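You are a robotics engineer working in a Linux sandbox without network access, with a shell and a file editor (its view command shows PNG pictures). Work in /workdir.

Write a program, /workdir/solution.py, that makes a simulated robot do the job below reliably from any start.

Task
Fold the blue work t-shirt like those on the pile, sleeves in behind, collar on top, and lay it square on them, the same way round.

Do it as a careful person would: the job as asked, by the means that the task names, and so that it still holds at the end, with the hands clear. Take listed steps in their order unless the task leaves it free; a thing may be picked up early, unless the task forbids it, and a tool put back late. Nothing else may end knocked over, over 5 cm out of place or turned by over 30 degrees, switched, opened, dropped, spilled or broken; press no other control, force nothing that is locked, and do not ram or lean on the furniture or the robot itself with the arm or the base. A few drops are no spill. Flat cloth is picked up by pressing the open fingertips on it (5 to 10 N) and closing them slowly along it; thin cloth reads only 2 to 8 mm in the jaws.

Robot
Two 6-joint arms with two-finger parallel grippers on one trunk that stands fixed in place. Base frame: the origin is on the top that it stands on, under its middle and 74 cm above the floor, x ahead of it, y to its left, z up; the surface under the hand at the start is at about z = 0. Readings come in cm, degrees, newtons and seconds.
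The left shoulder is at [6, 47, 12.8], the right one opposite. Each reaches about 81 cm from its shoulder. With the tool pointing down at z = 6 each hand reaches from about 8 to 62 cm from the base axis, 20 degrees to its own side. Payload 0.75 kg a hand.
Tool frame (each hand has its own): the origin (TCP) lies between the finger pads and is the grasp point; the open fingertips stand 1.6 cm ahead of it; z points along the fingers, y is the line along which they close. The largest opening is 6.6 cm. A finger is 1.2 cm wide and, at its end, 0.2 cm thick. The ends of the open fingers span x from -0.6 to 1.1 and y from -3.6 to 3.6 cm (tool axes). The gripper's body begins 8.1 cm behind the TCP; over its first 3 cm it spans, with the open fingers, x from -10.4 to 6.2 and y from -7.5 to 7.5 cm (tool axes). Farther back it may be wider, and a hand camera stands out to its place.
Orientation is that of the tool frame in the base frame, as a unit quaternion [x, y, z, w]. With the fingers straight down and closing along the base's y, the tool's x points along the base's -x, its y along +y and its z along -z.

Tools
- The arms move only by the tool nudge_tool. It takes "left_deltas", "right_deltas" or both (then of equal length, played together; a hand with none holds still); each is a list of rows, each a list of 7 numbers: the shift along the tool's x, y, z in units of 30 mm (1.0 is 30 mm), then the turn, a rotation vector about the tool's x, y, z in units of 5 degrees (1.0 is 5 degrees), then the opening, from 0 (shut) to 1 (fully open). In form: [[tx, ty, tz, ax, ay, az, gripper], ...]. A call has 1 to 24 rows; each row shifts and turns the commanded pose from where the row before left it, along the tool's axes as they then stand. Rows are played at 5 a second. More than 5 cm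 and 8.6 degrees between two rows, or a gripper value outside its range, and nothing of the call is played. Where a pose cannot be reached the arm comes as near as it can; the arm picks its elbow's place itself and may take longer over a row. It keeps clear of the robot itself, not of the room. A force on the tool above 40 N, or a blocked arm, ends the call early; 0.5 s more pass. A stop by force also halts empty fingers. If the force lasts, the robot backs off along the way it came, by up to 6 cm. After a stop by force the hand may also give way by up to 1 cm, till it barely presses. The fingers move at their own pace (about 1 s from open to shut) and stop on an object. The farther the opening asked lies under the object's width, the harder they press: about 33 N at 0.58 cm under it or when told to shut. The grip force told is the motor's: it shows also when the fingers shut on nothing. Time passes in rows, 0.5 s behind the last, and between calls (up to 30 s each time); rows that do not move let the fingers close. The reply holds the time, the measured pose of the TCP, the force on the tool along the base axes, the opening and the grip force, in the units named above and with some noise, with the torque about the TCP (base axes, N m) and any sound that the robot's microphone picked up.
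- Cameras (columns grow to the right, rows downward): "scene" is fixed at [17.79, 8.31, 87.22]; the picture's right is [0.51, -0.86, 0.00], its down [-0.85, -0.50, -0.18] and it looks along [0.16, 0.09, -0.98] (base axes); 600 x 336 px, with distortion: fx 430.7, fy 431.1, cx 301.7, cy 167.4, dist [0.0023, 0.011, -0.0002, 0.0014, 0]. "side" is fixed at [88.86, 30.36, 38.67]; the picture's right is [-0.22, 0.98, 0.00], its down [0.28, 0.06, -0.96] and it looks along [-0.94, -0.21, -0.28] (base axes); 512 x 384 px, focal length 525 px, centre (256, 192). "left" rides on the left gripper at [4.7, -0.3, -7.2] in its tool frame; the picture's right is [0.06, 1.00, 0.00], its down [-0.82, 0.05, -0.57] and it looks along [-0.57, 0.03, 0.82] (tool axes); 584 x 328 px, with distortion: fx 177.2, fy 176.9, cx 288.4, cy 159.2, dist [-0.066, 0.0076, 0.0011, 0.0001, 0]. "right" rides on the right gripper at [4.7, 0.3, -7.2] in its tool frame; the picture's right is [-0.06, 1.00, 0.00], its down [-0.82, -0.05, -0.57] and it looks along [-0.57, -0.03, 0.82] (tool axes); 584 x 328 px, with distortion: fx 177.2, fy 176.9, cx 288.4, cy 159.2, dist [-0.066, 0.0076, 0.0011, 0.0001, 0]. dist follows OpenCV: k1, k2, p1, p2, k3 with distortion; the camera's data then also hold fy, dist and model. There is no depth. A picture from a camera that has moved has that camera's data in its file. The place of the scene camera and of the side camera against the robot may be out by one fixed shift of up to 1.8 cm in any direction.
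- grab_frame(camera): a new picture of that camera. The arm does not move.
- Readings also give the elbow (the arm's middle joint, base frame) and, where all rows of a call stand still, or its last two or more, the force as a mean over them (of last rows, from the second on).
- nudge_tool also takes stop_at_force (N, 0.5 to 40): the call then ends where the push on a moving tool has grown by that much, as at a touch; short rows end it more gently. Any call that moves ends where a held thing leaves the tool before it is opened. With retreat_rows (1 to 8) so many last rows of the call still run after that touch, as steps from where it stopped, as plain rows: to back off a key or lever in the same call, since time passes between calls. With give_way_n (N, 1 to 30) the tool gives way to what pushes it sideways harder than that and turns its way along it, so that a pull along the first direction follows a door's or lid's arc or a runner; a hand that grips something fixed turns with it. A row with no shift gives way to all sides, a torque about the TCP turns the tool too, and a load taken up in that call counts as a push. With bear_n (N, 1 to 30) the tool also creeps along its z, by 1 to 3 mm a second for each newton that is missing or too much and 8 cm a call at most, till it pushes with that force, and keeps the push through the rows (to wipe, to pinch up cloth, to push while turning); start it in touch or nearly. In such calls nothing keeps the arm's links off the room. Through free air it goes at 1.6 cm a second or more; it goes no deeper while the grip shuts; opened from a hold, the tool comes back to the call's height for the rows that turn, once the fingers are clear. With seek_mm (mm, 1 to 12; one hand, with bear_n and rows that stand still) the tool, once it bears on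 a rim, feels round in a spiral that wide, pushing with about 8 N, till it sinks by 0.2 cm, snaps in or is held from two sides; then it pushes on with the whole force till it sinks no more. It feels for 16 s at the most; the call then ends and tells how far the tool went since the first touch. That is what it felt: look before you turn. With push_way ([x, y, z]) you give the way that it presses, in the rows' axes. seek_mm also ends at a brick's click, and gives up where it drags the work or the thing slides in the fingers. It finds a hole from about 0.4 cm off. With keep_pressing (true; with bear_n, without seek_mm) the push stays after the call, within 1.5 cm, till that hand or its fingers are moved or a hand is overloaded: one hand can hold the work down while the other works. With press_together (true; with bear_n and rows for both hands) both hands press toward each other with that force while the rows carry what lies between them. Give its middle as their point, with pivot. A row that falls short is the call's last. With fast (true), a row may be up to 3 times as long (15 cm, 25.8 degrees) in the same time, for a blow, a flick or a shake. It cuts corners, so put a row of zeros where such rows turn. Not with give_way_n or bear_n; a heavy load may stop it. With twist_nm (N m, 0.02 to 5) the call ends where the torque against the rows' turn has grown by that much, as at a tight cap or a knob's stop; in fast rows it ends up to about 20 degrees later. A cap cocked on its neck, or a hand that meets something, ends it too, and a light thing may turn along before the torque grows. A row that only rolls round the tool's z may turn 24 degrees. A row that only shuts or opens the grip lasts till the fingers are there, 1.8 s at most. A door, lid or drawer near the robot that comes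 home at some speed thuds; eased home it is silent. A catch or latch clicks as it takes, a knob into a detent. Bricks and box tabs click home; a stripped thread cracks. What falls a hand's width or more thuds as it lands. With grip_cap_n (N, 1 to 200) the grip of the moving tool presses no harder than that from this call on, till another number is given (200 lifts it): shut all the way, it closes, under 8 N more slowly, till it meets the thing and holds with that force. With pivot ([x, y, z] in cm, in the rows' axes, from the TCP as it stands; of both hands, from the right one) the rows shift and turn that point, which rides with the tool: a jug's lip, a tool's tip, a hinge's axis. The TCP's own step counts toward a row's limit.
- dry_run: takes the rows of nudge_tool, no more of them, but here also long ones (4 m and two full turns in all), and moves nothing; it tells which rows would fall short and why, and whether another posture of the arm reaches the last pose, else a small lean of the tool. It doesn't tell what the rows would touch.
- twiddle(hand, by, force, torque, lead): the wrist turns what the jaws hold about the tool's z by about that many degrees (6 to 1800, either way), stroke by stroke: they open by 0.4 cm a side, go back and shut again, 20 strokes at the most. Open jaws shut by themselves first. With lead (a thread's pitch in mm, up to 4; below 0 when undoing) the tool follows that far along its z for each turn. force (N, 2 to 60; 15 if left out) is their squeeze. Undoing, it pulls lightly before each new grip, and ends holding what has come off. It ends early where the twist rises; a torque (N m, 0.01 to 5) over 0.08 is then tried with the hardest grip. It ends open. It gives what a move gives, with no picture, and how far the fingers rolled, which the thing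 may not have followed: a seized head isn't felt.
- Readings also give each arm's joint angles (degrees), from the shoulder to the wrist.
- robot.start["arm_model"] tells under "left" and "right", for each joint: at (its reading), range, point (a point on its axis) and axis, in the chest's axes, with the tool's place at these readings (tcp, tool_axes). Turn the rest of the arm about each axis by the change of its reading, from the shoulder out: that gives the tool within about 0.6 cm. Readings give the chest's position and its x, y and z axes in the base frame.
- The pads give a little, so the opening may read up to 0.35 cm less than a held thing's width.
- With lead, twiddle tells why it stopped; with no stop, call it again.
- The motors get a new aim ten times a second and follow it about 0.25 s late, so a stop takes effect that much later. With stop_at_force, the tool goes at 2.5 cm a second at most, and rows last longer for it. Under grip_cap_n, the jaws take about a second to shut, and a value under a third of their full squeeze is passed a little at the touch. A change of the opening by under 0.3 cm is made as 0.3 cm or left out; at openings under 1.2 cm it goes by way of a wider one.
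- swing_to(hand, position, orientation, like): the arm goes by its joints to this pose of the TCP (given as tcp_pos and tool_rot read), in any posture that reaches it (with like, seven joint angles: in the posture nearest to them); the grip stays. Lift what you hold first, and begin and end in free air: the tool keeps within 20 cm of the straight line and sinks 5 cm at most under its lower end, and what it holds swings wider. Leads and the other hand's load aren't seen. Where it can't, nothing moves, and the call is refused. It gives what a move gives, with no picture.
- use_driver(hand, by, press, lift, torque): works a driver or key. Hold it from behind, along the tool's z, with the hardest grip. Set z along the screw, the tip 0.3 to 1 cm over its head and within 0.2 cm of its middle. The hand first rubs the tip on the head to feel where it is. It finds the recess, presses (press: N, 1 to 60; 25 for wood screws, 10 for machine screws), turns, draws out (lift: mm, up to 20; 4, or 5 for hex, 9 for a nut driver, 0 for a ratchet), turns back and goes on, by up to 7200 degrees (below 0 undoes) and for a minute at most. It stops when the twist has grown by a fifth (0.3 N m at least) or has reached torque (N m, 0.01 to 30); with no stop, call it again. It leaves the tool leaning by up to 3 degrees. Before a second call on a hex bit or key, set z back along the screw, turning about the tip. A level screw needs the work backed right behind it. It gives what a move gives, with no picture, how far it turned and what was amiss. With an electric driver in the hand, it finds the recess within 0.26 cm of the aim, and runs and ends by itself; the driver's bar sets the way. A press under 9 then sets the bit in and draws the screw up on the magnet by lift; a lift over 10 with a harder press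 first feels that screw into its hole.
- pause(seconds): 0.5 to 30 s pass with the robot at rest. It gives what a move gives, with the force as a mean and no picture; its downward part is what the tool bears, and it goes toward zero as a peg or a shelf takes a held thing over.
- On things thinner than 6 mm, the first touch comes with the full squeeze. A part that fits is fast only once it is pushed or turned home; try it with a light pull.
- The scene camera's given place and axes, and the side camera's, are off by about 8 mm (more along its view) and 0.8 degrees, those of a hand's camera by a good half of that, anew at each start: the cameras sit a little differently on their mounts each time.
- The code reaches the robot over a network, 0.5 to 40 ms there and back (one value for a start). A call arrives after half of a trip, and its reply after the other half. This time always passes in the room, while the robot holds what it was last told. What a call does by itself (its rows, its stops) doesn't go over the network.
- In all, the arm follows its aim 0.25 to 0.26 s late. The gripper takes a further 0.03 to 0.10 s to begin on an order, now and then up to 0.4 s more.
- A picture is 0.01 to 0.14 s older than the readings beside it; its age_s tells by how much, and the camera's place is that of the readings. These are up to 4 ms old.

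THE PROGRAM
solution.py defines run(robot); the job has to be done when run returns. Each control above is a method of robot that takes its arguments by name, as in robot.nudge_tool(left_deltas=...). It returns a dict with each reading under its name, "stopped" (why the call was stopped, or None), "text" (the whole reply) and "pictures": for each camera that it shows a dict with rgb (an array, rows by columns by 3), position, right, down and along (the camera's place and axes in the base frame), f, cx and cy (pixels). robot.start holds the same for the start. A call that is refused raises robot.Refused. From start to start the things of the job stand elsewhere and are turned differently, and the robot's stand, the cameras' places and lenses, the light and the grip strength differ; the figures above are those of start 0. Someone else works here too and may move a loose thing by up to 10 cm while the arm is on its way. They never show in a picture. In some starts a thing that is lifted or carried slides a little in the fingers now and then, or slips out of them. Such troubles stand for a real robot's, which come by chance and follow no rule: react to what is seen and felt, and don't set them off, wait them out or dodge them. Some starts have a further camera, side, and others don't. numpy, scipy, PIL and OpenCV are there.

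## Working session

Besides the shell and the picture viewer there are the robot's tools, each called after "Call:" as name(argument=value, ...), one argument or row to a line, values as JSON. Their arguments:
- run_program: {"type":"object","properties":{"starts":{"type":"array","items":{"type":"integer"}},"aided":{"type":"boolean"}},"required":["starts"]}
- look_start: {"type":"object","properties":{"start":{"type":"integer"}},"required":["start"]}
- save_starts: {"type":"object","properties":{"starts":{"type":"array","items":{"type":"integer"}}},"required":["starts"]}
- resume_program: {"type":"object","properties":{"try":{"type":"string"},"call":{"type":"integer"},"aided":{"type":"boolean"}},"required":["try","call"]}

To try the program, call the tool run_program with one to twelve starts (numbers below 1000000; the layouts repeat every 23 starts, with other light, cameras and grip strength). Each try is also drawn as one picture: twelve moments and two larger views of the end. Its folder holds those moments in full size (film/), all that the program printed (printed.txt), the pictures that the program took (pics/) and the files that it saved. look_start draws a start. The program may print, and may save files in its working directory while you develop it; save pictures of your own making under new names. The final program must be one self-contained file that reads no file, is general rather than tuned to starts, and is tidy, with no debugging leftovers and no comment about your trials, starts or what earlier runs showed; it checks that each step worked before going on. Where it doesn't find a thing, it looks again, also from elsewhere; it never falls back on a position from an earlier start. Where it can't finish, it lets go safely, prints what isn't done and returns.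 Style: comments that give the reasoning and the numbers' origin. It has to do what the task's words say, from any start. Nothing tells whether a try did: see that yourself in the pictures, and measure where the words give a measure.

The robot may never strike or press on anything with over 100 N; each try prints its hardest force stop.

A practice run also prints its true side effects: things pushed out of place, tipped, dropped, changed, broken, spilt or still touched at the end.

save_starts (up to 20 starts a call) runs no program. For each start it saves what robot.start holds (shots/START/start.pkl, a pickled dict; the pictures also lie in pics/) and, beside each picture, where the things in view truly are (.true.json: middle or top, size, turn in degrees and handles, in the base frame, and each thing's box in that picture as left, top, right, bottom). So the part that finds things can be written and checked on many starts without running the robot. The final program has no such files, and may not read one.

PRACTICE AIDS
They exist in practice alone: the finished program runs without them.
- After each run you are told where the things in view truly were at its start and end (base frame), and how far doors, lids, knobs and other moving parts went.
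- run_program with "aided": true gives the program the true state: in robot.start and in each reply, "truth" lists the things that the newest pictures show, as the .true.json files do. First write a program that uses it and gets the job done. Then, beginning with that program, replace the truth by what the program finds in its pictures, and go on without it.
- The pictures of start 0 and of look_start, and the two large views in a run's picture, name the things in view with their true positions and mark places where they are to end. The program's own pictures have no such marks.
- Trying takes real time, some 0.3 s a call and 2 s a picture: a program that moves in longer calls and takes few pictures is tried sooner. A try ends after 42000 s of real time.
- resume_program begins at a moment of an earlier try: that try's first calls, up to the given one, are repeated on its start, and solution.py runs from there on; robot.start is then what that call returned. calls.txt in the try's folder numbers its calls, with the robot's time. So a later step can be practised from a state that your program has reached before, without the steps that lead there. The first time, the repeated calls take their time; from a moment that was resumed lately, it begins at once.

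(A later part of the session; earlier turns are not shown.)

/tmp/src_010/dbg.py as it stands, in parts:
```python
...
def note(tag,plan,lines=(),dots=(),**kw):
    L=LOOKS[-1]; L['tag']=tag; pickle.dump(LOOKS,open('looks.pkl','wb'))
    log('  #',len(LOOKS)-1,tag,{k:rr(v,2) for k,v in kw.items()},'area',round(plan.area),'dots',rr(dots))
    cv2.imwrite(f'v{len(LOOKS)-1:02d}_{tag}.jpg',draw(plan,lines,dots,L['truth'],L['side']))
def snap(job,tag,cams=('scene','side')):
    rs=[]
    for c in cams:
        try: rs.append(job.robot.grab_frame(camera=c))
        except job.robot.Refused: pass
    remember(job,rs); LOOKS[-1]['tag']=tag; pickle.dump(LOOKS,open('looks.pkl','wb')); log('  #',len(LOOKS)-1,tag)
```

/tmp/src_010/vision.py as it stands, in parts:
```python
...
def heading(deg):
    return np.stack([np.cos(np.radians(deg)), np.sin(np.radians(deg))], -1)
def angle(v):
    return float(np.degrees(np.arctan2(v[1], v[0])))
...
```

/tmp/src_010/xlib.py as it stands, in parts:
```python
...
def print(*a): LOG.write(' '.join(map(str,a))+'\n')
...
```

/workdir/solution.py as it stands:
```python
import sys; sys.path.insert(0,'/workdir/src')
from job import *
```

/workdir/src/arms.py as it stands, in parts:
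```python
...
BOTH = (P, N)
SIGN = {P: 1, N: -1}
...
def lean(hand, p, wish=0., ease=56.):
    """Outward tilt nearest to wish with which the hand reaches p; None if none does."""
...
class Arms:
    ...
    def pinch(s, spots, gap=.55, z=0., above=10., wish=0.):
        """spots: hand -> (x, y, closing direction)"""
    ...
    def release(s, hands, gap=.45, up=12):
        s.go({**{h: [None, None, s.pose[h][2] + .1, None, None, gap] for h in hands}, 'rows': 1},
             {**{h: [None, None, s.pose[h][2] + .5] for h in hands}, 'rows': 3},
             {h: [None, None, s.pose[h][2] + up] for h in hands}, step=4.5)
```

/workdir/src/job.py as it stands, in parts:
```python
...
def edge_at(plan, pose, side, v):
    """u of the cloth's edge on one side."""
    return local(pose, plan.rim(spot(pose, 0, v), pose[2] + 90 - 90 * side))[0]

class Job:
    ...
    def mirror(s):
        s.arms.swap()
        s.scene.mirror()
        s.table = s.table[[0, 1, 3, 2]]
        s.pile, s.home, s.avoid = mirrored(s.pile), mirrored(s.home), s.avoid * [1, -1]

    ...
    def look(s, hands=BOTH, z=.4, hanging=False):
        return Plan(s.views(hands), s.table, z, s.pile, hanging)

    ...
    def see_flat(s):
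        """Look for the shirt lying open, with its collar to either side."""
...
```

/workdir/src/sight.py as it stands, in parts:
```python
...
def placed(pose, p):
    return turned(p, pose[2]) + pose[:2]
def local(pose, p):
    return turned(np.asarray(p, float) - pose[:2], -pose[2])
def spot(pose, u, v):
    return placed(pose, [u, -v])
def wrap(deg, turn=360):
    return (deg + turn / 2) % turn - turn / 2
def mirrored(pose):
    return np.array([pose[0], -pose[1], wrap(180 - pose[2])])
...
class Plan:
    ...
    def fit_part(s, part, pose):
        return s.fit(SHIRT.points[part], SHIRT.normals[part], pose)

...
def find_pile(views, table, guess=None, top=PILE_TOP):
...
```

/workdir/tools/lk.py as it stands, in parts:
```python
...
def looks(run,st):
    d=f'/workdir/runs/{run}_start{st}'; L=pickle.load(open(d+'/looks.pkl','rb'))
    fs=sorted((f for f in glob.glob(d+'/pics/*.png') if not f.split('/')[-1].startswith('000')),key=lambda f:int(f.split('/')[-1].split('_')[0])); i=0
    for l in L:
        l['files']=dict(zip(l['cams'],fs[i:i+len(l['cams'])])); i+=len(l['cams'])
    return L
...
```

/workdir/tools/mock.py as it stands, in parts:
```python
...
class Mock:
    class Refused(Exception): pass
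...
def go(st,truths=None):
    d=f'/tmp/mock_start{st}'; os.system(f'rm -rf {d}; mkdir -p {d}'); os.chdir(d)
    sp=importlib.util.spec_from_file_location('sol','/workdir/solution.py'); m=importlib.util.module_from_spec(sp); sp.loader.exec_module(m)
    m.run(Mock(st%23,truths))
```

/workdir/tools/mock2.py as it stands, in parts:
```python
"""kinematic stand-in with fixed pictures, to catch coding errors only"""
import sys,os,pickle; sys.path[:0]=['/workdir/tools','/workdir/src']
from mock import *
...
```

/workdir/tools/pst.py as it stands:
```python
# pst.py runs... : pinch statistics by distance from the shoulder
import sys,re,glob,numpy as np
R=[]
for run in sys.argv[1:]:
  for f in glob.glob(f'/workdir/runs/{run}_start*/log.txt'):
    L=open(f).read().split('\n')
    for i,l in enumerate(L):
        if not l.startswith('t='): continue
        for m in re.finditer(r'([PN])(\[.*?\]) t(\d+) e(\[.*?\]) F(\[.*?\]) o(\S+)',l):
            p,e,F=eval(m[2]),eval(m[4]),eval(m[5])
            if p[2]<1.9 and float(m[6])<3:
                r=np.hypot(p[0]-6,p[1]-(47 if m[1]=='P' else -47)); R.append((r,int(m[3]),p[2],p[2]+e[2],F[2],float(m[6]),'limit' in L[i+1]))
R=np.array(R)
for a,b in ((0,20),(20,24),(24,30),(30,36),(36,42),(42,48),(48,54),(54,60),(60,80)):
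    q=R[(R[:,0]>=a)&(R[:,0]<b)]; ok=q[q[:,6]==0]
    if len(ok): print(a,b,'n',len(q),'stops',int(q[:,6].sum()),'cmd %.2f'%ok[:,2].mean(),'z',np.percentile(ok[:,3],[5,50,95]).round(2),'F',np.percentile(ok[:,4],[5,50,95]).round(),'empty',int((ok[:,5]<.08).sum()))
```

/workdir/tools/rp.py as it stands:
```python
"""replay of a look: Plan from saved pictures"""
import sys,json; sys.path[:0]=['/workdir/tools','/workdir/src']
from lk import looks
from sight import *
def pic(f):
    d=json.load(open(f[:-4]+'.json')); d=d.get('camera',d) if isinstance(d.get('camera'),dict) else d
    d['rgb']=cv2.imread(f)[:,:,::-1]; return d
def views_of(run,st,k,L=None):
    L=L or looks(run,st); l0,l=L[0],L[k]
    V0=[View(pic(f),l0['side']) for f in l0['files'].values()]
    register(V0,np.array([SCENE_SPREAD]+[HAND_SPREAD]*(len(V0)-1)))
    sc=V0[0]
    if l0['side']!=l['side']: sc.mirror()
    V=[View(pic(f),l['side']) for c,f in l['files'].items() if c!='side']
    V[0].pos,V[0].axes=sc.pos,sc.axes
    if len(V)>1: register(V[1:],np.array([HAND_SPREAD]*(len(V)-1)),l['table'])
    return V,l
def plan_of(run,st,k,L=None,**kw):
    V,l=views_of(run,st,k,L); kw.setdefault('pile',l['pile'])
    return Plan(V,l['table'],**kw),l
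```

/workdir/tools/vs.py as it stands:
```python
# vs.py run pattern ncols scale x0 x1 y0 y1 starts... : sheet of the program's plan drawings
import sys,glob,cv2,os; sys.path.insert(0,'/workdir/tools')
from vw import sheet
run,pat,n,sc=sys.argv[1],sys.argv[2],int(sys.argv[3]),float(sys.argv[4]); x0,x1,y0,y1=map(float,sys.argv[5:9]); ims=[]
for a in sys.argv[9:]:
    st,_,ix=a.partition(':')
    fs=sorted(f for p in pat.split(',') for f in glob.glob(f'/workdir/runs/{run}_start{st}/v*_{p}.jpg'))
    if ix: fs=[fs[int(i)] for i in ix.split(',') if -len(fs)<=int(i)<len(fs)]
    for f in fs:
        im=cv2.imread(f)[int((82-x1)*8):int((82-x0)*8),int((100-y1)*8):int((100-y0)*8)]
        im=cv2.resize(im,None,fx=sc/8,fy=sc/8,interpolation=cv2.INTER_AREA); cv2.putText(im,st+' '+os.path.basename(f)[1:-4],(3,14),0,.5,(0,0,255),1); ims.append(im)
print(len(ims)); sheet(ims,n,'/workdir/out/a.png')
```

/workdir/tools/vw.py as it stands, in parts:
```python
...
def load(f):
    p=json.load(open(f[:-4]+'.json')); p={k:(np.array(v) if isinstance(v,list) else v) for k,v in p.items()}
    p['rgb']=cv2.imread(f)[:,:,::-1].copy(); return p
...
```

View /workdir/runs/013_start5/film.png

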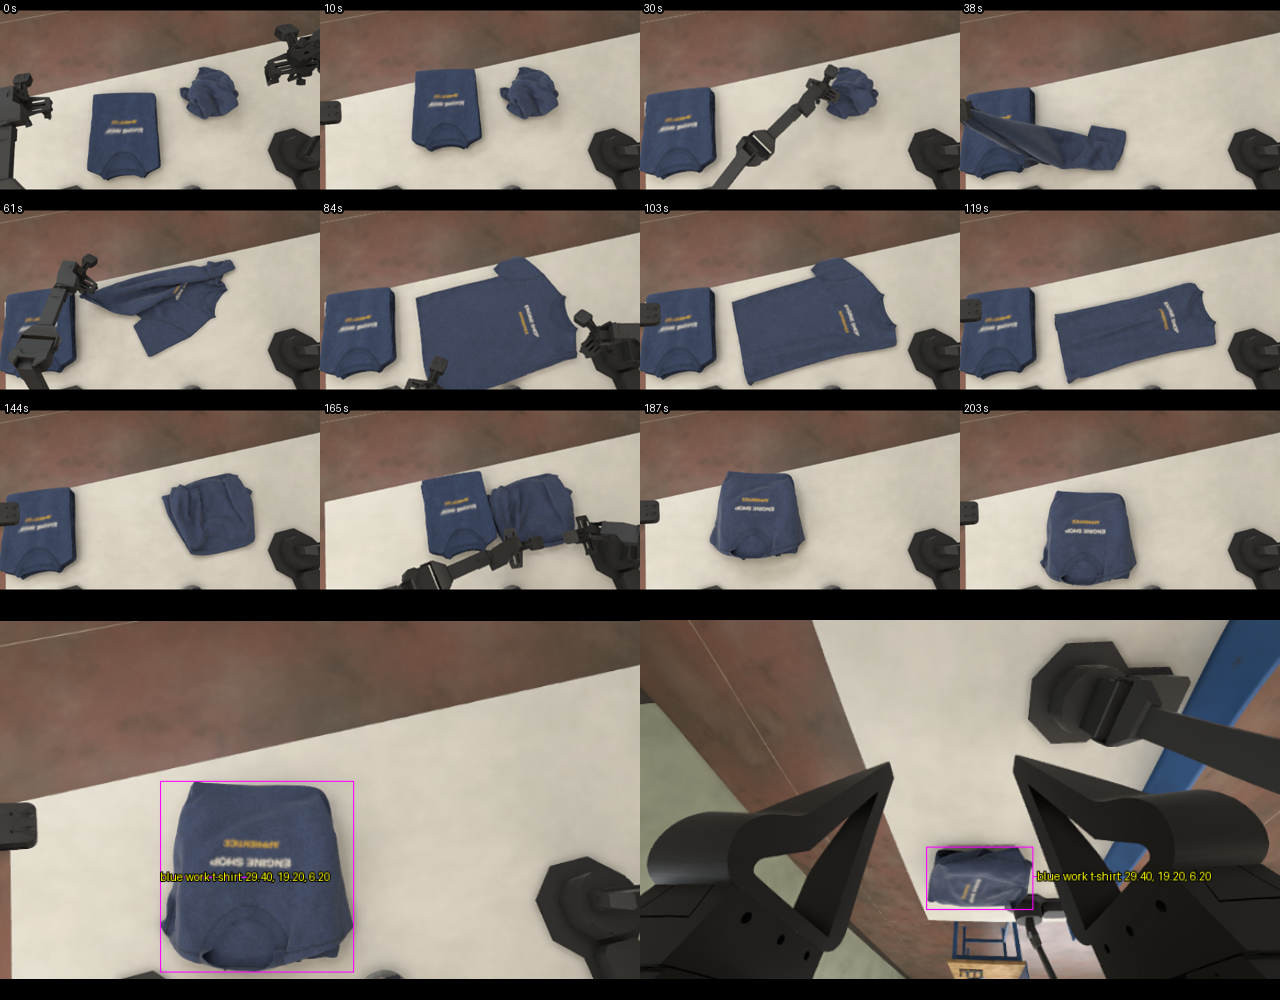

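```bash
cd /workdir; python3 tools/vs.py 013 laid,strip,packet,done 2 4 -5 70 -70 70 5; sed 's/ w=[0-9]*//' runs/013_start5/log.txt | cut -c1-260 | tail -75
```

```text
5
t=61.1 n=3 P[30.0, 50.0, 40.0, -90.0] t4 e[0.3, 0.2, -0.6] F[-2.0, -0.0, -5.0] o6.58
  # truth {'centre': [45.5, -2.3, 1.5], 'own_corners': [[41.0, 2.3, 0.2], [52.2, 33.8, 6.5], [20.0, 9.9, 0.4], [52.9, -37.1, 0.8]], 'neck': [36.2, -23.7, 0.2], 'lies_open': 0.47, 'top_z': 9.7} [41.4, 54.0, 4.9] 84.0
  # 6 lobe {'pose': [34.42, 24.96, 42.88], 'share': 0.98} area 1604 dots [[26.6, 8.1]]
t=70.7 n=16 P[26.6, 8.1, 1.0, -27.1] t0 e[0.3, -0.3, 1.0] F[-1.0, -0.0, 14.0] o0.89
t=73.0 n=9 P[46.0, 27.0, 54.0, -26.6] t64 e[0.3, -0.2, -0.8] F[12.0, -5.0, 15.0] o0.36 N[46.0, -23.0, 54.0, 31.0] t68 e[0.3, 0.2, -0.8] F[9.0, 6.0, 11.0] o0.34
t=73.8 n=1 P[46.0, 29.0, 54.0, -26.6] t64 e[0.5, -0.3, -0.6] F[12.0, -6.0, 14.0] o0.36 N[46.0, -25.0, 54.0, 31.0] t66 e[0.4, 0.7, -1.0] F[6.0, 3.0, 1.0] o0.34
t=74.5 n=1 P[46.0, 31.0, 54.0, -26.6] t63 e[0.6, -0.6, -1.1] F[5.0, -3.0, -3.0] o0.36 N[46.0, -27.0, 54.0, 31.0] t64 e[0.3, 0.9, -1.1] F[6.0, 4.0, -1.0] o0.34
t=75.3 n=1 P[46.0, 33.0, 54.0, -26.6] t62 e[0.3, -1.3, -0.8] F[10.0, -8.0, 11.0] o0.36 N[46.0, -29.0, 54.0, 31.0] t64 e[-0.0, 1.6, -0.7] F[9.0, 9.0, 9.0] o0.34
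  # span 59.2
t=77.2 n=7 P[66.0, 31.1, 52.0, -26.6] t89 e[-0.0, -0.4, -0.9] F[-17.0, 4.0, -13.0] o0.36 N[66.0, -27.1, 52.0, 31.0] t90 e[-0.1, 0.6, -0.4] F[-8.0, -2.0, -4.0] o0.34
t=81.8 n=19 P[11.0, 31.1, 2.2, -26.6] t0 e[0.3, -0.5, 0.1] F[3.0, -11.0, 2.0] o0.36 N[8.0, -27.1, 2.2, 31.0] t0 e[0.6, 0.5, 0.2] F[2.0, 10.0, 7.0] o0.34
t=83.7 n=7 P[11.0, 31.1, 14.2, -26.6] t0 e[-0.1, 0.2, -0.6] F[1.0, -0.0, -6.0] o2.95 N[8.0, -27.1, 14.2, 31.0] t0 e[0.2, -0.2, -0.8] F[2.0, -0.0, -6.0] o2.93
t=85.1 n=4 P[30.0, 50.0, 40.0, -90.0] t4 e[-0.1, 0.1, -0.6] F[-4.0, -0.0, -9.0] o6.6 N[30.0, -50.0, 40.0, 90.0] t4 e[-0.6, 0.3, -0.2] F[-4.0, 0.0, -8.0] o6.6
  # truth {'centre': [29.8, -4.4, 0.3], 'own_corners': [[50.5, 29.8, 1.2], [9.4, 29.8, 1.2], [20.8, -19.0, 0.1], [62.5, -22.0, -1.9]], 'neck': [27.6, -34.6, 0.2], 'lies_open': 0.88, 'top_z': 2.3} [41.4, 54.0, 4.9] 84.0
  # 7 laid {'pose': [27.49, 36.27, 0.97], 'turns': [2.89, 2.24], 'length': 66.73, 'shares': [1.0, 0.98], 'yellow': 12.75, 'ink': [0.54, -18.32], 'near': [-19.3, -20.3, -22.0, -22.5, -23.2], 'far': [24.4, 23.9, 23.5]} area 3014 dots []
  # 7 tuck {'u': [-14.7, -14.2]} area 3014 dots [[12.9, 30.6], [14.4, -28.3]]
t=90.5 n=15 P[12.9, 30.6, 1.4, -89.0] t0 e[0.2, -0.5, 0.5] F[-3.0, 4.0, 23.0] o0.24 N[14.4, -28.3, 1.4, 91.0] t0 e[0.4, 0.5, 0.6] F[-4.0, -4.0, 20.0] o0.36
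t=93.2 n=11 P[46.0, 31.7, 54.0, -89.0] t62 e[0.1, -0.3, -0.9] F[9.0, -4.0, 11.0] o0.22 N[46.0, -27.7, 54.0, 91.0] t64 e[0.1, 0.3, -0.7] F[-1.0, 0.0, -4.0] o0.36
t=95.2 n=7 P[66.0, 31.7, 52.0, -89.0] t89 e[-0.0, -0.1, -0.9] F[-18.0, 3.0, -12.0] o0.22 N[66.0, -27.7, 52.0, 91.0] t90 e[-0.1, 0.2, -0.6] F[-17.0, -4.0, -11.0] o0.36
t=99.3 n=18 P[13.5, 31.7, 2.2, -89.0] t0 e[0.4, -0.1, 0.1] F[5.0, -8.0, 1.0] o0.19 N[13.5, -27.7, 2.2, 91.0] t0 e[0.6, 0.0, 0.2] F[5.0, 7.0, 6.0] o0.29
t=101.3 n=7 P[13.5, 31.7, 14.2, -89.0] t0 e[0.0, 0.2, -0.5] F[0.0, -0.0, -7.0] o3.0 N[13.5, -27.7, 14.2, 91.0] t0 e[0.2, -0.4, -0.6] F[0.0, -0.0, -6.0] o3.0
t=102.5 n=3 P[30.0, 50.0, 40.0, -90.0] t4 e[-0.4, 0.2, -0.4] F[-6.0, -1.0, -9.0] o6.58 N[30.0, -50.0, 40.0, 90.0] t4 e[-0.2, -0.1, -0.3] F[-4.0, -0.0, -8.0] o6.6
  # truth {'centre': [32.3, -4.3, 0.4], 'own_corners': [[48.7, 31.7, 0.7], [20.8, 31.1, 0.2], [31.5, -23.5, 0.1], [62.3, -20.8, -2.5]], 'neck': [29.0, -34.4, 0.2], 'lies_open': 0.75, 'top_z': 2.4} [41.4, 54.0, 4.9] 84.0
  # 8 laid {'pose': [28.79, 36.12, -1.85], 'turns': [1.66, -1.61], 'length': 67.26, 'shares': [1.0, 1.0], 'yellow': 13.0, 'ink': [0.37, -17.95], 'near': [-15.5, -14.0, -13.1, -12.9, -13.1], 'far': [24.5, 24.1, 23.7]} area 2567 dots []
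  # 8 tuck {'u': [13.8, 15.1]} area 2567 dots [[42.4, 31.3], [41.8, -29.7]]
t=112.2 n=15 P[42.4, 31.3, 1.0, -91.8] t0 e[0.2, -0.2, 0.8] F[1.0, -0.0, 12.0] o0.79 N[41.8, -29.7, 1.0, 88.2] t0 e[0.5, 0.0, 0.8] F[2.0, 2.0, 14.0] o0.86
t=116.3 n=18 P[43.4, 31.5, 2.2, -91.8] t0 e[-0.4, 0.1, 0.0] F[-10.0, 4.0, 3.0] o0.34 N[42.8, -30.0, 2.2, 88.2] t0 e[-0.2, -0.1, 0.1] F[-10.0, -4.0, 3.0] o0.29
t=118.2 n=7 P[43.4, 31.5, 14.2, -91.8] t0 e[-0.3, 0.1, -1.2] F[-1.0, -0.0, -7.0] o2.93 N[42.8, -30.0, 14.2, 88.2] t0 e[-0.3, -0.2, -0.9] F[1.0, 0.0, -6.0] o3.0
t=119.4 n=3 P[30.0, 50.0, 40.0, -90.0] t4 e[0.1, -0.0, -0.4] F[-2.0, -0.0, -6.0] o6.55 N[30.0, -50.0, 40.0, 90.0] t4 e[0.1, -0.2, -0.8] F[-1.0, -1.0, -6.0] o6.6
  # truth {'centre': [29.0, -4.5, 0.7], 'own_corners': [[37.9, 31.8, 0.2], [21.5, 30.9, 0.2], [31.8, -22.6, 0.9], [33.6, -21.4, 0.3]], 'neck': [30.5, -34.6, 0.2], 'lies_open': 0.54, 'top_z': 2.9} [41.4, 54.0, 4.9] 84.0
  # 9 strip {'share': 1.0, 'left': [-13.6, -13.2, -13.4, -14.1, -14.7], 'right': [16.3, 14.6, 13.9, 13.8, 14.2]} area 1856 dots [[17.3, -0.5], [40.5, 0.2]]
t=129.4 n=17 P[17.3, -0.5, 1.3, 1.8] t0 e[0.2, -0.3, 0.8] F[-1.0, -1.0, 15.0] o0.91 N[40.5, 0.2, 1.3, 1.8] t0 e[0.1, 0.2, 0.8] F[5.0, 8.0, 11.0] o0.86
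t=134.8 n=25 P[54.0, -7.0, 39.0, -90.0] t85 e[0.1, -0.2, -1.0] F[-16.0, 17.0, -8.0] o0.22 N[54.0, -31.0, 39.0, -90.0] t39 e[-0.2, -0.2, 0.1] F[2.0, 0.0, 7.0] o0.22
t=135.5 n=25 P[54.0, -7.0, 39.0, -90.0] t85 e[0.1, -0.2, -1.0] F[-14.0, 17.0, -8.0] o0.22 N[54.0, -31.0, 39.0, -90.0] t39 e[-0.2, -0.2, 0.1] F[2.0, 1.0, 6.0] o0.22
  # truth {'centre': [55.5, -19.8, 18.4], 'own_corners': [[63.6, -31.5, 6.2], [63.2, -12.8, 6.7], [57.7, -8.8, 5.9], [56.2, -30.8, 6.6]], 'neck': [51.8, -19.0, 0.2], 'lies_open': 0.13, 'top_z': 38.8} None None
  # 10 hang
t=139.1 n=15 P[15.0, -7.0, 3.0, -90.0] t12 e[0.8, 0.2, -0.8] F[5.0, -15.0, 4.0] o0.22 N[15.0, -31.0, 3.0, -90.0] t12 e[0.2, 0.0, 0.1] F[6.0, 7.0, 1.0] o0.22
t=141.1 n=7 P[15.0, -7.0, 15.0, -90.0] t12 e[0.3, 0.4, -2.2] F[0.0, -2.0, -6.0] o3.0 N[15.0, -31.0, 15.0, -90.0] t12 e[-0.2, -0.2, -0.5] F[1.0, 2.0, -6.0] o2.93
t=143.6 n=10 P[30.0, 50.0, 40.0, -90.0] t4 e[-0.4, 0.1, -0.2] F[-6.0, -0.0, -9.0] o6.6 N[30.0, -50.0, 40.0, 90.0] t4 e[-0.2, -0.2, -0.4] F[-6.0, 1.0, -11.0] o6.6
  # truth {'centre': [32.8, -19.2, 1.5], 'own_corners': [[47.1, -33.9, 1.6], [46.7, -6.9, 2.9], [45.6, -8.4, 2.1], [43.6, -31.3, 1.3]], 'neck': [44.7, -19.3, 0.2], 'lies_open': 0.35, 'top_z': 5.3} [41.4, 54.0, 4.9] 84.0
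  # 11 packet {'pose': [14.06, -18.8, 88.21], 'left': [-14.9, -18.0, -19.2], 'right': [15.3, 18.4, 20.0], 'length': [34.2, 33.9, 32.7]} area 1156 dots []
t=147.0 n=11 P[41.5, 72.5, 2.3, 85.6] t0 e[-0.2, 0.0, 0.5] F[1.0, 1.0, 3.0] o6.6
t=151.1 n=18 P[37.5, 27.8, 2.3, 90.0] t0 e[-0.1, 0.5, 0.1] F[-8.0, 7.0, 0.0] o6.6
t=154.9 n=16 P[30.0, 50.0, 40.0, -90.0] t4 e[-0.1, 0.0, -0.3] F[0.0, -1.0, -7.0] o6.6
  # truth {'centre': [32.8, -19.2, 1.5], 'own_corners': [[47.1, -33.9, 1.6], [46.7, -7.2, 2.8], [45.5, -8.5, 2.2], [43.6, -31.3, 1.3]], 'neck': [44.7, -19.3, 0.2], 'lies_open': 0.34, 'top_z': 5.2} None None
  # pile [37.9, 12.4, 87.9] wanted [38.0, 12.8, 90.0] 1.0
t=165.2 n=18 P[17.0, -6.1, 1.8, -91.8] t12 e[0.9, -0.0, 0.4] F[2.0, -3.0, 11.0] o0.41 N[16.2, -31.7, 2.2, 88.2] t12 e[0.0, -0.1, 0.2] F[5.0, 4.0, -0.0] o0.29
t=170.6 n=28 P[15.7, 26.3, 41.9, -92.1] t12 e[-0.1, -0.3, -0.2] F[2.0, -7.0, 9.0] o0.36 N[14.8, 0.2, 41.9, 87.9] t40 e[-0.3, 0.0, 0.0] F[-2.0, -8.0, -6.0] o0.29
t=171.9 n=28 P[15.7, 26.3, 41.9, -92.1] t12 e[-0.1, -0.4, -0.3] F[1.0, -6.0, 9.0] o0.36 N[14.8, 0.2, 41.9, 87.9] t40 e[-0.3, 0.0, -0.1] F[-2.0, -9.0, -8.0] o0.29
  # truth {'centre': [16.3, 14.3, 22.4], 'own_corners': [[22.0, 0.4, 8.5], [23.7, 27.1, 12.1], [19.2, 24.7, 11.4], [17.7, 2.5, 10.1]], 'neck': [15.4, 16.4, 2.6], 'lies_open': 0.12, 'top_z': 42.1} None None
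  # 13 above
t=175.8 n=16 P[55.3, 24.9, 9.1, -92.1] t12 e[-0.4, -0.1, -0.1] F[-15.0, 6.0, -1.0] o0.36 N[54.4, -1.3, 9.1, 87.9] t27 e[-0.4, -0.1, -0.2] F[-19.0, -16.0, -1.0] o0.36
  # truth {'centre': [38.6, 13.5, 6.4], 'own_corners': [[23.7, 0.7, 6.1], [32.0, 27.1, 5.1], [28.3, 25.6, 6.5], [25.3, 1.9, 6.9]], 'neck': [20.2, 16.3, 8.2], 'lies_open': 0.37, 'top_z': 9.6} [38.7, 12.4, 4.9] 87.0
  # 14 down
t=177.8 n=7 P[55.3, 24.9, 21.1, -92.1] t14 e[0.0, -0.0, -1.8] F[2.0, -1.0, -5.0] o2.98 N[54.4, -1.3, 21.1, 87.9] t46 e[0.1, -0.2, -2.5] F[3.0, 1.0, -7.0] o2.95
t=179.3 n=5 P[30.0, 50.0, 40.0, -90.0] t4 e[0.3, 0.1, -0.5] F[-0.0, 0.0, -6.0] o6.58 N[30.0, -50.0, 40.0, 90.0] t4 e[0.3, -0.4, -0.7] F[0.0, -1.0, -5.0] o6.58
  # truth {'centre': [38.5, 13.5, 6.3], 'own_corners': [[23.7, 0.7, 6.1], [32.0, 27.1, 5.1], [28.3, 25.6, 6.4], [25.3, 1.9, 6.8]], 'neck': [19.8, 16.2, 8.0], 'lies_open': 0.37, 'top_z': 9.6} None None
  # 15 done {'pile': [37.93, 12.43, 87.93]} area 1221 dots []
  # truth {'centre': [38.5, 13.5, 6.3], 'own_corners': [[23.7, 0.7, 6.1], [32.0, 27.1, 5.1], [28.3, 25.6, 6.4], [25.3, 1.9, 6.8]], 'neck': [19.8, 16.2, 8.0], 'lies_open': 0.37, 'top_z': 9.6} None None
  # 16 end
t=182.6 n=9 P[35.8, -5.8, 2.3, -92.1] t7 e[0.1, 0.1, -0.3] F[-2.0, 4.0, 6.0] o6.6
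t=184.3 n=6 P[35.2, 4.7, 2.3, -95.6] t0 e[-0.8, -0.8, -0.6] F[8.0, -19.0, 1.0] o6.58
t=187.0 n=10 P[30.0, 50.0, 40.0, -90.0] t4 e[0.0, -0.0, -0.5] F[-0.0, 0.0, -6.0] o6.58
  # truth {'centre': [39.9, 21.5, 6.2], 'own_corners': [[23.2, 11.2, 6.1], [35.7, 36.0, 5.1], [31.8, 35.1, 6.4], [25.0, 12.1, 6.9]], 'neck': [21.9, 27.2, 8.0], 'lies_open': 0.37, 'top_z': 9.6} None None
  # pile [37.6, 17.6, 85.7] wanted [38.2, 19.5, 84.4] 1.0
t=190.2 n=9 P[59.0, 10.1, 2.3, -4.3] t18 e[0.5, 0.2, 1.0] F[-7.0, 5.0, 9.0] o6.58
t=191.9 n=6 P[48.1, 11.4, 2.3, -8.0] t0 e[1.3, 1.2, -0.5] F[21.0, -12.0, 3.0] o6.58
t=194.5 n=10 P[30.0, 50.0, 40.0, -90.0] t4 e[0.3, 0.1, -0.4] F[3.0, 1.0, -0.0] o6.58
  # truth {'centre': [30.3, 23.9, 6.2], 'own_corners': [[13.4, 14.0, 6.2], [26.3, 38.5, 5.1], [22.4, 37.6, 6.5], [15.3, 14.8, 6.9]], 'neck': [12.2, 29.9, 7.9], 'lies_open': 0.37, 'top_z': 9.6} [30.2, 22.8, 4.9] 77.0
  # pile [30.9, 26.1, 70.5] wanted [30.5, 19.8, 82.0] 1.0
t=197.9 n=11 P[31.4, 45.3, 2.3, 70.5] t0 e[0.1, 0.0, 0.5] F[1.0, -1.0, 4.0] o6.58
t=199.6 n=6 P[29.1, 35.8, 2.3, 73.7] t0 e[-0.1, 0.5, -0.0] F[-7.0, 5.0, 0.0] o6.58
t=202.8 n=13 P[30.0, 50.0, 40.0, -90.0] t4 e[-0.2, -0.0, -0.1] F[-6.0, -2.0, -9.0] o6.58
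  # truth {'centre': [29.4, 19.2, 6.2], 'own_corners': [[12.7, 9.0, 6.2], [25.2, 33.7, 5.1], [21.4, 32.8, 6.4], [14.6, 9.8, 6.9]], 'neck': [11.3, 24.9, 7.9], 'lies_open': 0.37, 'top_z': 9.6} None None
  # pile [30.2, 20.9, 74.3] wanted [30.5, 19.8, 73.7] 1.0
```

```bash
cd /workdir; python3 tools/pst.py 011 012 013; sed -n '40,66p' runs/013_start5/calls.txt | cut -c1-150; cat > /tmp/reach.py <<'E'
import sys,os; os.chdir('/tmp'); sys.path.insert(0,'/workdir/src')
from arms import *
for z in (2,8,15,22,28,35,42,50,57,62):
    print(z,' '.join(f"{r}:{lean('P',[6+r,47,z],0,58.5)}" for r in (12,15,18,21,24,28,40,55,60,63,66,69,72,75,78)).replace('.0','').replace('None','-'))
E
python3 /tmp/reach.py; python3 - <<'E'
import json,glob,re
for st in range(23):
    for f in glob.glob(f'/workdir/shots/{st}/pics/*scene*.true.json'):
        T=json.load(open(f)); T=T if isinstance(T,list) else T.get('things',T)
        p=[t for t in T if t['name'].startswith('folded')][-1]; h=[t for t in T if t['name'].startswith('blue')][0]
        print(st,p['centre'][:2],p.get('yaw'),'heap',h['centre'][:2],end=' | ')
E
```

```text
0 20 n 20 stops 6 cmd 1.31 z [1.7 1.8 1.9] F [ 4. 14. 26.] empty 0
20 24 n 26 stops 8 cmd 1.34 z [1.78 1.9  2.1 ] F [ 5. 16. 25.] empty 0
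24 30 n 3 stops 0 cmd 1.20 z [1.81 1.9  1.9 ] F [ 4. 20. 22.] empty 0
30 36 n 15 stops 0 cmd 1.06 z [1.8 1.8 2. ] F [11. 15. 20.] empty 1
36 42 n 30 stops 0 cmd 1.01 z [1.7  1.8  2.21] F [ 9. 13. 18.] empty 0
42 48 n 19 stops 0 cmd 0.99 z [1.69 1.9  2.21] F [ 8. 11. 18.] empty 0
48 54 n 26 stops 0 cmd 1.00 z [1.62 1.95 2.28] F [ 7. 12. 17.] empty 2
54 60 n 65 stops 0 cmd 1.03 z [1.5  1.9  2.28] F [ 6. 11. 16.] empty 7
60 80 n 84 stops 0 cmd 1.08 z [1.23 2.1  2.65] F [ 3.  9. 14.] empty 12
40 70.7 s nudge_tool
41 73.0 s nudge_tool
42 73.8 s nudge_tool
43 74.5 s nudge_tool
44 75.3 s nudge_tool
45 77.2 s nudge_tool
46 81.8 s nudge_tool
47 83.7 s nudge_tool
48 85.1 s nudge_tool
49 85.1 s grab_frame
50 85.2 s grab_frame
51 85.2 s grab_frame
52 90.5 s nudge_tool
53 93.2 s nudge_tool
54 95.2 s nudge_tool
55 99.3 s nudge_tool
56 101.3 s nudge_tool
57 102.5 s nudge_tool
58 102.5 s grab_frame
59 102.6 s grab_frame
60 102.6 s grab_frame
61 112.2 s nudge_tool
62 116.3 s nudge_tool
63 118.2 s nudge_tool
64 119.4 s nudge_tool
65 119.4 s grab_frame
66 119.5 s grab_frame
2 12:0 15:0 18:0 21:0 24:0 28:0 40:0 55:0 60:5 63:13.5 66:22 69:31 72:41 75:51 78:-
8 12:0 15:0 18:0 21:0 24:0 28:0 40:0 55:0 60:8.5 63:17 66:25.5 69:34 72:43.5 75:53 78:68
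15 12:0 15:0 18:0 21:0 24:0 28:0 40:0 55:1 60:14.5 63:23 66:31 69:39.5 72:48.5 75:58 78:72
22 12:0 15:0 18:0 21:0 24:0 28:0 40:0 55:10 60:23 63:31 66:38.5 69:47 72:56 75:65 78:-
28 12:0 15:0 18:0 21:0 24:0 28:0 40:0 55:20 60:32 63:39 66:47 69:55 72:64 75:74 78:-
35 12:0 15:0 18:0 21:0 24:0 28:0 40:0 55:32.5 60:43.5 63:50.5 66:58 69:66 72:74.5 75:88.5 78:-
42 12:16 15:13 18:10.5 21:9 24:8.5 28:8 40:17 55:46.5 60:57 63:63.5 66:71 69:79 72:90.5 75:- 78:-
50 12:- 15:29.5 18:27.5 21:26.5 24:25.5 28:26 40:40.5 55:64 60:74 63:81 66:88.5 69:- 72:- 75:- 78:-
57 12:- 15:- 18:- 21:43.5 24:45 28:48 40:59.5 55:81 60:91.5 63:99.5 66:- 69:- 72:- 75:- 78:-
62 12:- 15:- 18:- 21:- 24:61.5 28:63.5 40:72.5 55:94.5 60:107.5 63:- 66:- 69:- 72:- 75:- 78:-
0 [36.2, 60.4] 92.0 heap [41.1, 7.0] | 1 [32.6, 24.4] 81.0 heap [34.8, -17.4] | 2 [30.5, -14.8] -108.0 heap [21.3, 22.8] | 3 [31.4, -23.4] -102.0 heap [23.5, 16.2] | 4 [36.0, 52.6] 96.0 heap [40.3, 4.9] | 5 [30.7, 20.3] 76.0 heap [39.6, -20.9] | Traceback (most recent call last):
  File "<stdin>", line 5, in <module>
IndexError: list index out of range
```

```bash
cd /workdir; python3 - <<'E'
import json,glob,re
for st in range(23):
    P=H=None
    for f in glob.glob(f'/workdir/shots/{st}/pics/*.true.json'):
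        T=json.load(open(f)); T=T if isinstance(T,list) else T.get('things',T)
        for t in T:
            if t['name'].startswith('folded'): P=t
            if t['name'].startswith('blue'): H=t
    print(st,P and (P['centre'][:2],P.get('yaw')),'heap',H and H['centre'][:2],end=' | ')
E
echo; grep -h '# table' runs/013_start*/log.txt; sed -n 1,22p runs/013_start5/log.txt | sed 's/ w=[0-9]*//' | cut -c1-200
```

```text
0 ([36.2, 60.4], 92.0) heap [41.1, 7.0] | 1 ([32.6, 24.4], 81.0) heap [34.8, -17.4] | 2 ([30.5, -14.8], -108.0) heap [21.3, 22.8] | 3 ([31.4, -23.4], -102.0) heap [23.5, 16.2] | 4 ([36.0, 52.6], 96.0) heap [40.3, 4.9] | 5 ([30.7, 20.3], 76.0) heap [39.6, -20.9] | 6 None heap [27.3, 21.1] | 7 ([35.1, 34.1], 100.0) heap [35.7, -14.6] | 8 ([28.2, 16.6], 81.0) heap [28.5, -20.9] | 9 ([29.7, 20.3], 72.0) heap [36.6, -12.4] | 10 ([35.2, 28.8], 86.0) heap [39.1, -16.7] | 11 ([28.1, 18.5], 83.0) heap [38.2, -12.9] | 12 ([27.8, -13.9], -94.0) heap [24.9, 26.9] | 13 ([34.4, 21.5], 101.0) heap [40.6, -16.0] | 14 ([29.2, -18.9], -95.0) heap [22.0, 23.3] | 15 ([30.1, 15.9], 97.0) heap [36.2, -24.2] | 16 ([35.3, 62.7], 91.0) heap [35.9, 14.9] | 17 ([31.3, 22.9], 96.0) heap [39.8, -12.8] | 18 ([25.6, -22.4], -95.0) heap [23.9, 25.2] | 19 ([28.3, -18.0], -93.0) heap [23.8, 19.5] | 20 ([30.4, 23.2], 101.0) heap [32.1, -16.7] | 21 ([35.9, 62.8], 97.0) heap [29.8, 10.6] | 22 ([33.4, 20.3], 76.0) heap [34.6, -17.4] | 
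  # table [58.9, nan, nan, 59.4] pile [36.3, 60.2, 94.6] 0.7692307829856873
  # table [59.7, 28.6, 69.5, nan] pile [32.6, 23.6, 82.7] 1.0
  # table [59.4, 28.3, nan, 88.8] pile [35.0, 28.5, 87.4] 1.0
  # table [nan, 4.9, nan, 64.6] pile [28.1, -18.1, -93.3] 1.0
  # table [59.4, nan, nan, 59.7] pile [35.8, 63.3, 90.4] 0.4615384638309479
  # table [nan, 4.7, nan, 64.8] pile [27.4, -17.2, -91.9] 1.0
  # table [73.8, 4.7, nan, 64.9] pile [29.5, -14.9, -105.9] 1.0
  # table [nan, 4.9, nan, nan] pile [30.7, -22.8, -100.9] 1.0
  # table [59.1, 18.6, nan, nan] pile [36.0, 54.2, 93.3] 0.7644230723381042
  # table [59.6, nan, 69.6, nan] pile [30.5, 19.8, 78.5] 1.0
  # table [59.3, 28.9, nan, nan] pile [34.7, 34.2, 101.9] 1.0
  # table [59.2, 28.5, nan, nan] pile [29.0, 19.6, 73.2] 0.9903846383094788
t=0.8 n=1 P[39.6, 46.9, 28.0, 0.0] t0 e[-0.0, 0.0, -0.4] F[-4.0, -0.0, -5.0] o6.6 N[27.0, -32.0, 36.1, 0.2] t0 e[0.1, 0.1, -0.0] F[5.0, 4.0, 7.0] o6.6
t=2.5 n=6 P[30.0, 50.0, 40.0, -90.0] t4 e[0.2, 0.0, -0.3] F[1.0, -1.0, -6.0] o6.6 N[30.0, -50.0, 40.0, 90.0] t4 e[-0.2, -0.1, -0.3] F[-7.0, 1.0, -11.0] o6.6
  # truth {'centre': [39.6, -20.9, 4.4], 'own_corners': [[37.7, -27.6, 0.1], [46.3, -8.4, 0.8], [47.4, -18.6, 0.1], [44.8, -21.6, 0.1]], 'neck': [49.1, -17.6, 0.1], 'lies_open': 0.14, 'top_z': 11.7} N
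  # table [59.6, nan, 69.6, nan] pile [30.5, 19.8, 78.5] 1.0
t=5.3 n=7 P[9.9, 22.4, 2.3, -11.5] t0 e[0.4, 0.1, 0.2] F[-2.0, -0.0, 5.0] o6.6
t=7.2 n=7 P[22.0, 18.5, 2.3, -6.9] t0 e[-0.2, 0.3, -0.2] F[-7.0, 8.0, 2.0] o6.6
t=9.6 n=9 P[30.0, 50.0, 40.0, -90.0] t4 e[-0.2, -0.0, -0.1] F[-4.0, 0.0, -9.0] o6.6
  # truth {'centre': [39.6, -20.9, 4.4], 'own_corners': [[37.7, -27.6, 0.1], [46.3, -8.4, 0.8], [47.4, -18.6, 0.1], [44.8, -21.6, 0.1]], 'neck': [49.1, -17.6, 0.1], 'lies_open': 0.14, 'top_z': 11.7} N
  # pile [41.5, 16.7, 79.7] wanted [39.5, 17.9, 83.1] 0.99
t=12.6 n=9 P[42.8, -2.2, 2.3, -100.3] t9 e[0.0, 0.4, -0.1] F[-15.0, 19.0, 1.0] o6.6
t=16.5 n=17 P[43.7, 38.0, 2.3, -90.0] t0 e[-0.1, -0.2, -0.5] F[13.0, -4.0, -3.0] o6.6
t=18.6 n=8 P[30.0, 50.0, 40.0, -90.0] t4 e[0.0, -0.0, -0.5] F[-1.0, 1.0, -6.0] o6.6
  # truth {'centre': [39.6, -20.9, 4.4], 'own_corners': [[37.7, -27.6, 0.1], [46.3, -8.4, 0.8], [47.4, -18.6, 0.1], [44.8, -21.6, 0.1]], 'neck': [49.1, -17.6, 0.1], 'lies_open': 0.14, 'top_z': 11.7} [
  # pile [40.6, 54.2, 85.6] wanted [39.0, 53.0, 90.0] 0.98
  # truth {'centre': [39.6, -20.9, 4.4], 'own_corners': [[37.7, -27.6, 0.1], [46.3, -8.4, 0.8], [47.4, -18.6, 0.1], [44.8, -21.6, 0.1]], 'neck': [49.1, -17.6, 0.1], 'lies_open': 0.14, 'top_z': 11.7} [
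  # corner [53.3, -25.3, 25.4] 0.66
  # 3 heap {} area 408 dots [[44.0, -10.6], [51.9, -22.1]]
t=30.4 n=19 P[44.0, -10.6, 1.0, -43.1] t30 e[0.0, -0.6, 1.2] F[5.0, -11.0, 12.0] o0.84
t=31.7 n=4 P[44.0, -10.6, 25.0, -43.1] t58 e[0.3, -0.1, -3.1] F[2.0, -3.0, -5.0] o0.36
t=35.9 n=18 N[22.0, -13.0, 77.5, 64.8] t120 e[-0.4, 0.7, -0.6] F[-2.0, -8.0, -15.0] o0.36
  # truth {'centre': [21.4, 11.7, 35.3], 'own_corners': [[26.6, 6.4, 35.5], [23.6, 9.6, 76.7], [20.6, 18.2, 25.8], [14.7, 3.1, 3.2]], 'neck': [26.9, 18.2, 10.7], 'lies_open': 0.09, 'top_z': 78.7} None
  # 4 hang
```

```bash
cd /workdir; cp -r src old/src_013; cat > src/xb.py <<'E'
from job import *

class B(Job):
    def resume(s, pile):
        views = s.views()
        s.pile, _ = find_pile(views, s.table, np.array(pile))
        s.home, s.square = np.array([30.5, 19.8, 78.5]), 90.
        log('  # table', rr(s.table), 'pile', rr(s.pile))

    def rod(s, half):
        a = s.arms
        held = 90 + wrap(angle(a.pose[P][:2] - a.pose[N][:2]) - 90)
        twist = {h: a.pose[h][3] for h in BOTH}
        def line(middle, z, turn):
            return {h: [*(middle + SIGN[h] * half * heading(turn)), z, twist[h] + turn - held, 0, 0] for h in BOTH}
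        return line, held

    def double(s, pose, goal, width=15.):
        """goal: pose of the doubled shirt's neck."""
        a = s.arms
        v = 35.2
        near = -np.sign(heading(goal[2])[0])
        spots = {h: spot(pose, near * SIGN[h] * width, v) for h in BOTH}
        turn = 90 + wrap(angle(near * heading(goal[2])) - 90)
        a.pinch({h: (*spots[h], pose[2] + 90) for h in BOTH})
        line, held = s.rod(width + .2)
        middle, start = (spots[P] + spots[N]) / 2, spot(goal, 0, -.5)
        swing = [line(middle + (start - middle) * k, 39, held + (turn - held) * k) for k in np.linspace(0, 1, 9)]
        a.go(line(middle, 10, held), *swing, {'rows': 2}, step=4.5, ease=58.5)
        snap(s, 'hang')
        a.go(line(spot(goal, 0, v - 11), 10, turn), line(spot(goal, 0, v - 3), 4, turn), line(spot(goal, 0, v), 3, turn), {'rows': 1}, step=4, ease=58.5)
        a.release(BOTH)

    def find_doubled(s, plan, guess):
        ends = [plan.rim(spot(guess, u, 20), guess[2] - 90) for u in (-9, 9)]
        pose = np.r_[guess[:2], angle(ends[1] - ends[0])]
        top, share = plan.fit_part((np.abs(U) < 11.5) & (V < 7), pose)
        pose[:2] = top[:2]
        length = -local(pose, np.mean(ends, 0))[1]
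        sides = [[edge_at(plan, pose, side, v) for v in (10, 20, length - 4)] for side in (-1, 1)]
        note('doubled', plan, [placed(top, SHIRT.points[V < 30])], pose=pose, top=top[2], share=share, length=length, left=sides[0], right=sides[1])
        return pose, length

    def fold_sides(s, pose, length, goal, base):
        a = s.arms
        near = -np.sign(heading(pose[2])[0])
        u = near * 14.5
        ends = spot(pose, u, 6.6), spot(pose, u, length - 2.3)
        spots = dict(zip(BOTH, sorted(ends, key=lambda p: -p[1])))
        a.pinch({h: (*spots[h], pose[2]) for h in BOTH}, z=.3)
        line, held = s.rod(np.linalg.norm(ends[0] - ends[1]) / 2 + .2)
        turn, v = held + wrap(goal[2] - pose[2]), (6.6 + length - 2.3) / 2
        def over(w, z):
            return line(spot(goal, -near * w, v), base + z, turn)
        middle = np.mean(ends, 0)
        a.go(line(middle, 10, held), line(middle - near * 14 * heading(pose[2]), 40, held), over(-8, 52), {'rows': 3}, step=4.5, ease=58.5)
        snap(s, 'above')
        a.go(over(12, 31), {'rows': 1}, step=3.5, ease=58.5)
        snap(s, 'reverse')
        a.go(over(2, 22), over(-7, 11), over(-12, 4.5), over(-13.8, 2.8), {'rows': 1}, step=3.5, ease=58.5)
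        a.release(BOTH)
        plan = s.look(z=base + 1.5)
        note('done', plan, [placed(np.r_[spot(goal, 0, FOLDED_LENGTH / 2), goal[2]], PILE.points)], left=[edge_at(plan, goal, -1, v) for v in (8, 15, 22, 30)], right=[edge_at(plan, goal, 1, v) for v in (8, 15, 22, 30)])
        snap(s, 'end', ('side',))

def run(robot):
    job = B(robot)
    job.resume([40.6, 54.2, 85.6])
    plan, flat, face_up, pose, hem = job.see_flat()
    if job.home[1] < 0:
        job.mirror()
        pose = mirrored(pose)
    goal = np.array([29., -26., 175.])
    job.double(pose, goal)
    pose, length = job.find_doubled(job.look(z=.7), goal)
    snap(job, 'lies', ('side',))
    job.fold_sides(pose, length, np.array([32., -17., 180.]), 0.)
E
echo "import sys; sys.path.insert(0,'/workdir/src')
from xb import *" > solution.py; cat tools/mock.py
```

```text
"""kinematic stand-in, to catch coding errors only"""
import sys,os,pickle,json,numpy as np,importlib.util
from scipy.spatial.transform import Rotation as Rot
class Mock:
    class Refused(Exception): pass
    def __init__(s,st,truths=None):
        s.start=pickle.load(open(f'/workdir/shots/{st}/start.pkl','rb')); s.s={k:v for k,v in s.start.items() if k!='pictures'}
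        s.truth=json.load(open(f'/workdir/shots/{st}/pics/000_scene.true.json'))['things']; s.start['truth']=s.truth; s.truths=truths or {}; s.k=0
    def nudge_tool(s,left_deltas=None,right_deltas=None,fast=False,**kw):
        s.s=dict(s.s)
        for h,rows in(('left',left_deltas),('right',right_deltas)):
            if not rows: continue
            assert len(rows)<=24
            p=np.array(s.s[h+'_tcp_pos']); R=Rot.from_quat(s.s[h+'_tool_rot'])
            for r in rows:
                r=np.array(r); m=3 if fast else 1
                assert np.linalg.norm(r[:3])*3<=5*m and np.linalg.norm(r[3:6])*5<=8.6*m and 0<=r[6]<=1,r
                p=p+R.apply(r[:3]*3); R=R*Rot.from_rotvec(np.radians(r[3:6]*5))
            s.s[h+'_tcp_pos']=p.tolist(); s.s[h+'_tool_rot']=R.as_quat().tolist(); s.s[h+'_opening']=max(.25,round(r[6]*6.6,2)); n=len(rows)
        s.s['time']=round(s.s['time']+.2*n+.5,1); s.s['stopped']=None; s.s['text']='time'
        return s.s
    def grab_frame(s,camera):
        if camera=='scene':
            s.k+=1
            if s.k in s.truths: [t for t in s.truth if t['name'].startswith('blue')][0].update(s.truths[s.k])
        return {'pictures':{camera:s.start['pictures'][camera]},'truth':s.truth}
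def go(st,truths=None):
    d=f'/tmp/mock_start{st}'; os.system(f'rm -rf {d}; mkdir -p {d}'); os.chdir(d)
    sp=importlib.util.spec_from_file_location('sol','/workdir/solution.py'); m=importlib.util.module_from_spec(sp); sp.loader.exec_module(m)
    m.run(Mock(st%23,truths))
```

```bash
cd /workdir; cat > tools/mock3.py <<'E'
"""kinematic stand-in with fixed pictures: mock3.py run start look module"""
import sys,os,pickle,importlib; sys.path[:0]=['/workdir/tools','/workdir/src']
from mock import *
run,st,k,mod=sys.argv[1:5]; d='/tmp/mock_start1'; os.system(f'rm -rf {d}; mkdir -p {d}'); os.chdir(d)
from rp import pic,looks
J=importlib.import_module(mod); L=looks(run,st)
class M(Mock):
    def grab_frame(s,camera):
        if camera=='side': raise s.Refused('no')
        return {'pictures':{camera:pic(L[int(k)]['files'][camera])},'truth':s.truth}
J.run(M(5))
E
python3 tools/mock3.py 013 5 7 xb; sed 's/ w=[0-9]*//;s/ e\[[^]]*\] F\[[^]]*\]//g' /tmp/mock_start1/log.txt | grep -v truth | cut -c1-200
```

```text
t=1.7 n=6 P[30.0, 50.0, 40.0, -90.0] t4 o6.6 N[30.0, -50.0, 40.0, 90.0] t4 o6.6
  # table [59.6, nan, 69.7, nan] pile [40.6, 54.0, 85.5]
  # 1 laid {'pose': [22.5, 32.26, 13.04], 'turns': [5.39, 22.33], 'length': 69.02, 'shares': [0.74, 0.59], 'yellow': 0.0, 'ink': [], 'near': [-19.2, -21.9, -24.0, -26.1, -27.7], 'far': [22.8, 20.6, 47
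  # 1 laid {'pose': [27.53, 36.27, 0.95], 'turns': [2.9, 2.21], 'length': 66.72, 'shares': [1.0, 0.98], 'yellow': 12.75, 'ink': [0.52, -18.31], 'near': [-19.3, -20.3, -22.0, -22.5, -23.3], 'far': [24.
t=5.6 n=17 P[13.1, -0.8, 1.0, -1.0] t0 o0.25 N[43.1, -1.3, 1.0, -1.0] t0 o0.25
t=10.1 n=20 P[13.8, -25.2, 39.0, -5.0] t86 o0.25 N[44.1, -27.8, 39.0, -5.0] t14 o0.25
  # 2 hang
t=13.6 n=15 P[16.9, 10.4, 3.0, -5.0] t0 o0.25 N[47.2, 7.7, 3.0, -5.0] t30 o0.25
t=15.5 n=7 P[16.9, 10.4, 15.0, -5.0] t0 o2.97 N[47.2, 7.7, 15.0, -5.0] t46 o2.97
t=17.6 n=8 P[30.0, 50.0, 40.0, -90.0] t4 o6.6 N[30.0, -50.0, 40.0, 90.0] t4 o6.6
  # 3 doubled {'pose': [27.34, -36.25, 177.23], 'top': 177.65, 'share': 1.0, 'length': 66.83, 'left': [-27.3, -53.6, -21.1], 'right': [19.4, 20.8, 24.5]} area 2996 dots []
  # 4 lies
t=21.1 n=15 P[16.0, 28.9, 1.7, -92.8] t0 o0.25 N[13.2, -29.0, 1.7, 87.2] t0 o0.25
t=25.4 n=19 P[24.0, 47.7, 52.0, -90.0] t32 o0.25 N[24.0, -10.6, 52.0, 90.0] t46 o0.25
  # 5 above
t=27.9 n=10 P[44.0, 47.7, 31.0, -90.0] t0 o0.25 N[44.0, -10.6, 31.0, 90.0] t19 o0.25
  # 6 reverse
t=31.2 n=14 P[18.2, 47.7, 2.8, -90.0] t0 o0.25 N[18.2, -10.6, 2.8, 90.0] t0 o0.25
t=33.1 n=7 P[18.2, 47.7, 14.8, -90.0] t0 o2.97 N[18.2, -10.6, 14.8, 90.0] t0 o2.97
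t=34.4 n=4 P[30.0, 50.0, 40.0, -90.0] t4 o6.6 N[30.0, -50.0, 40.0, 90.0] t4 o6.6
  # 7 done {'left': [-20.2, -19.9, -19.9, -19.7], 'right': [24.9, 25.8, 26.2, 25.7]} area 2949 dots []
  # 8 end
```

Call:
resume_program(
  try="013_start5",
  call=48,
  aided=true,
)

```text
start 5: the program ran to its end; ended at 128 s after 31 calls; force stops 0; side effects: tee pile was pushed out of place; picture: runs/014_start5/film.png
truly, at the start (base frame, cm): blue work t-shirt middle [39.6, -20.9, 4.4], its own corners (two of the hem, then the upper outer ends) [[37.7, -27.6, 0.1], [46.3, -8.4, 0.8], [47.4, -18.6, 0.1], [44.8, -21.6, 0.1]], the middle of its top edge [49.1, -17.6, 0.1], 14% lying open; folded blue t-shirt middle [31.1, 20.2, 4.9], turned 78.0 degrees; folded blue t-shirt middle [30.0, 20.1, 2.9], turned 79.0 degrees; folded blue t-shirt middle [30.7, 20.3, 0.9], turned 76.0 degrees
truly, at the end (base frame, cm): blue work t-shirt middle [32.2, 5.4, 1.9], its own corners (two of the hem, then the upper outer ends) [[18.9, 5.9, 0.5], [35.8, 20.0, 0.2], [34.6, -5.8, 0.5], [30.2, -0.8, 0.1]], the middle of its top edge [32.5, -16.5, 0.2], 30% lying open; folded blue t-shirt middle [41.4, 54.0, 4.9], turned 84.0 degrees; folded blue t-shirt middle [39.6, 54.0, 2.9], turned 86.0 degrees; folded blue t-shirt middle [40.2, 54.9, 0.9], turned 83.0 degrees
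```

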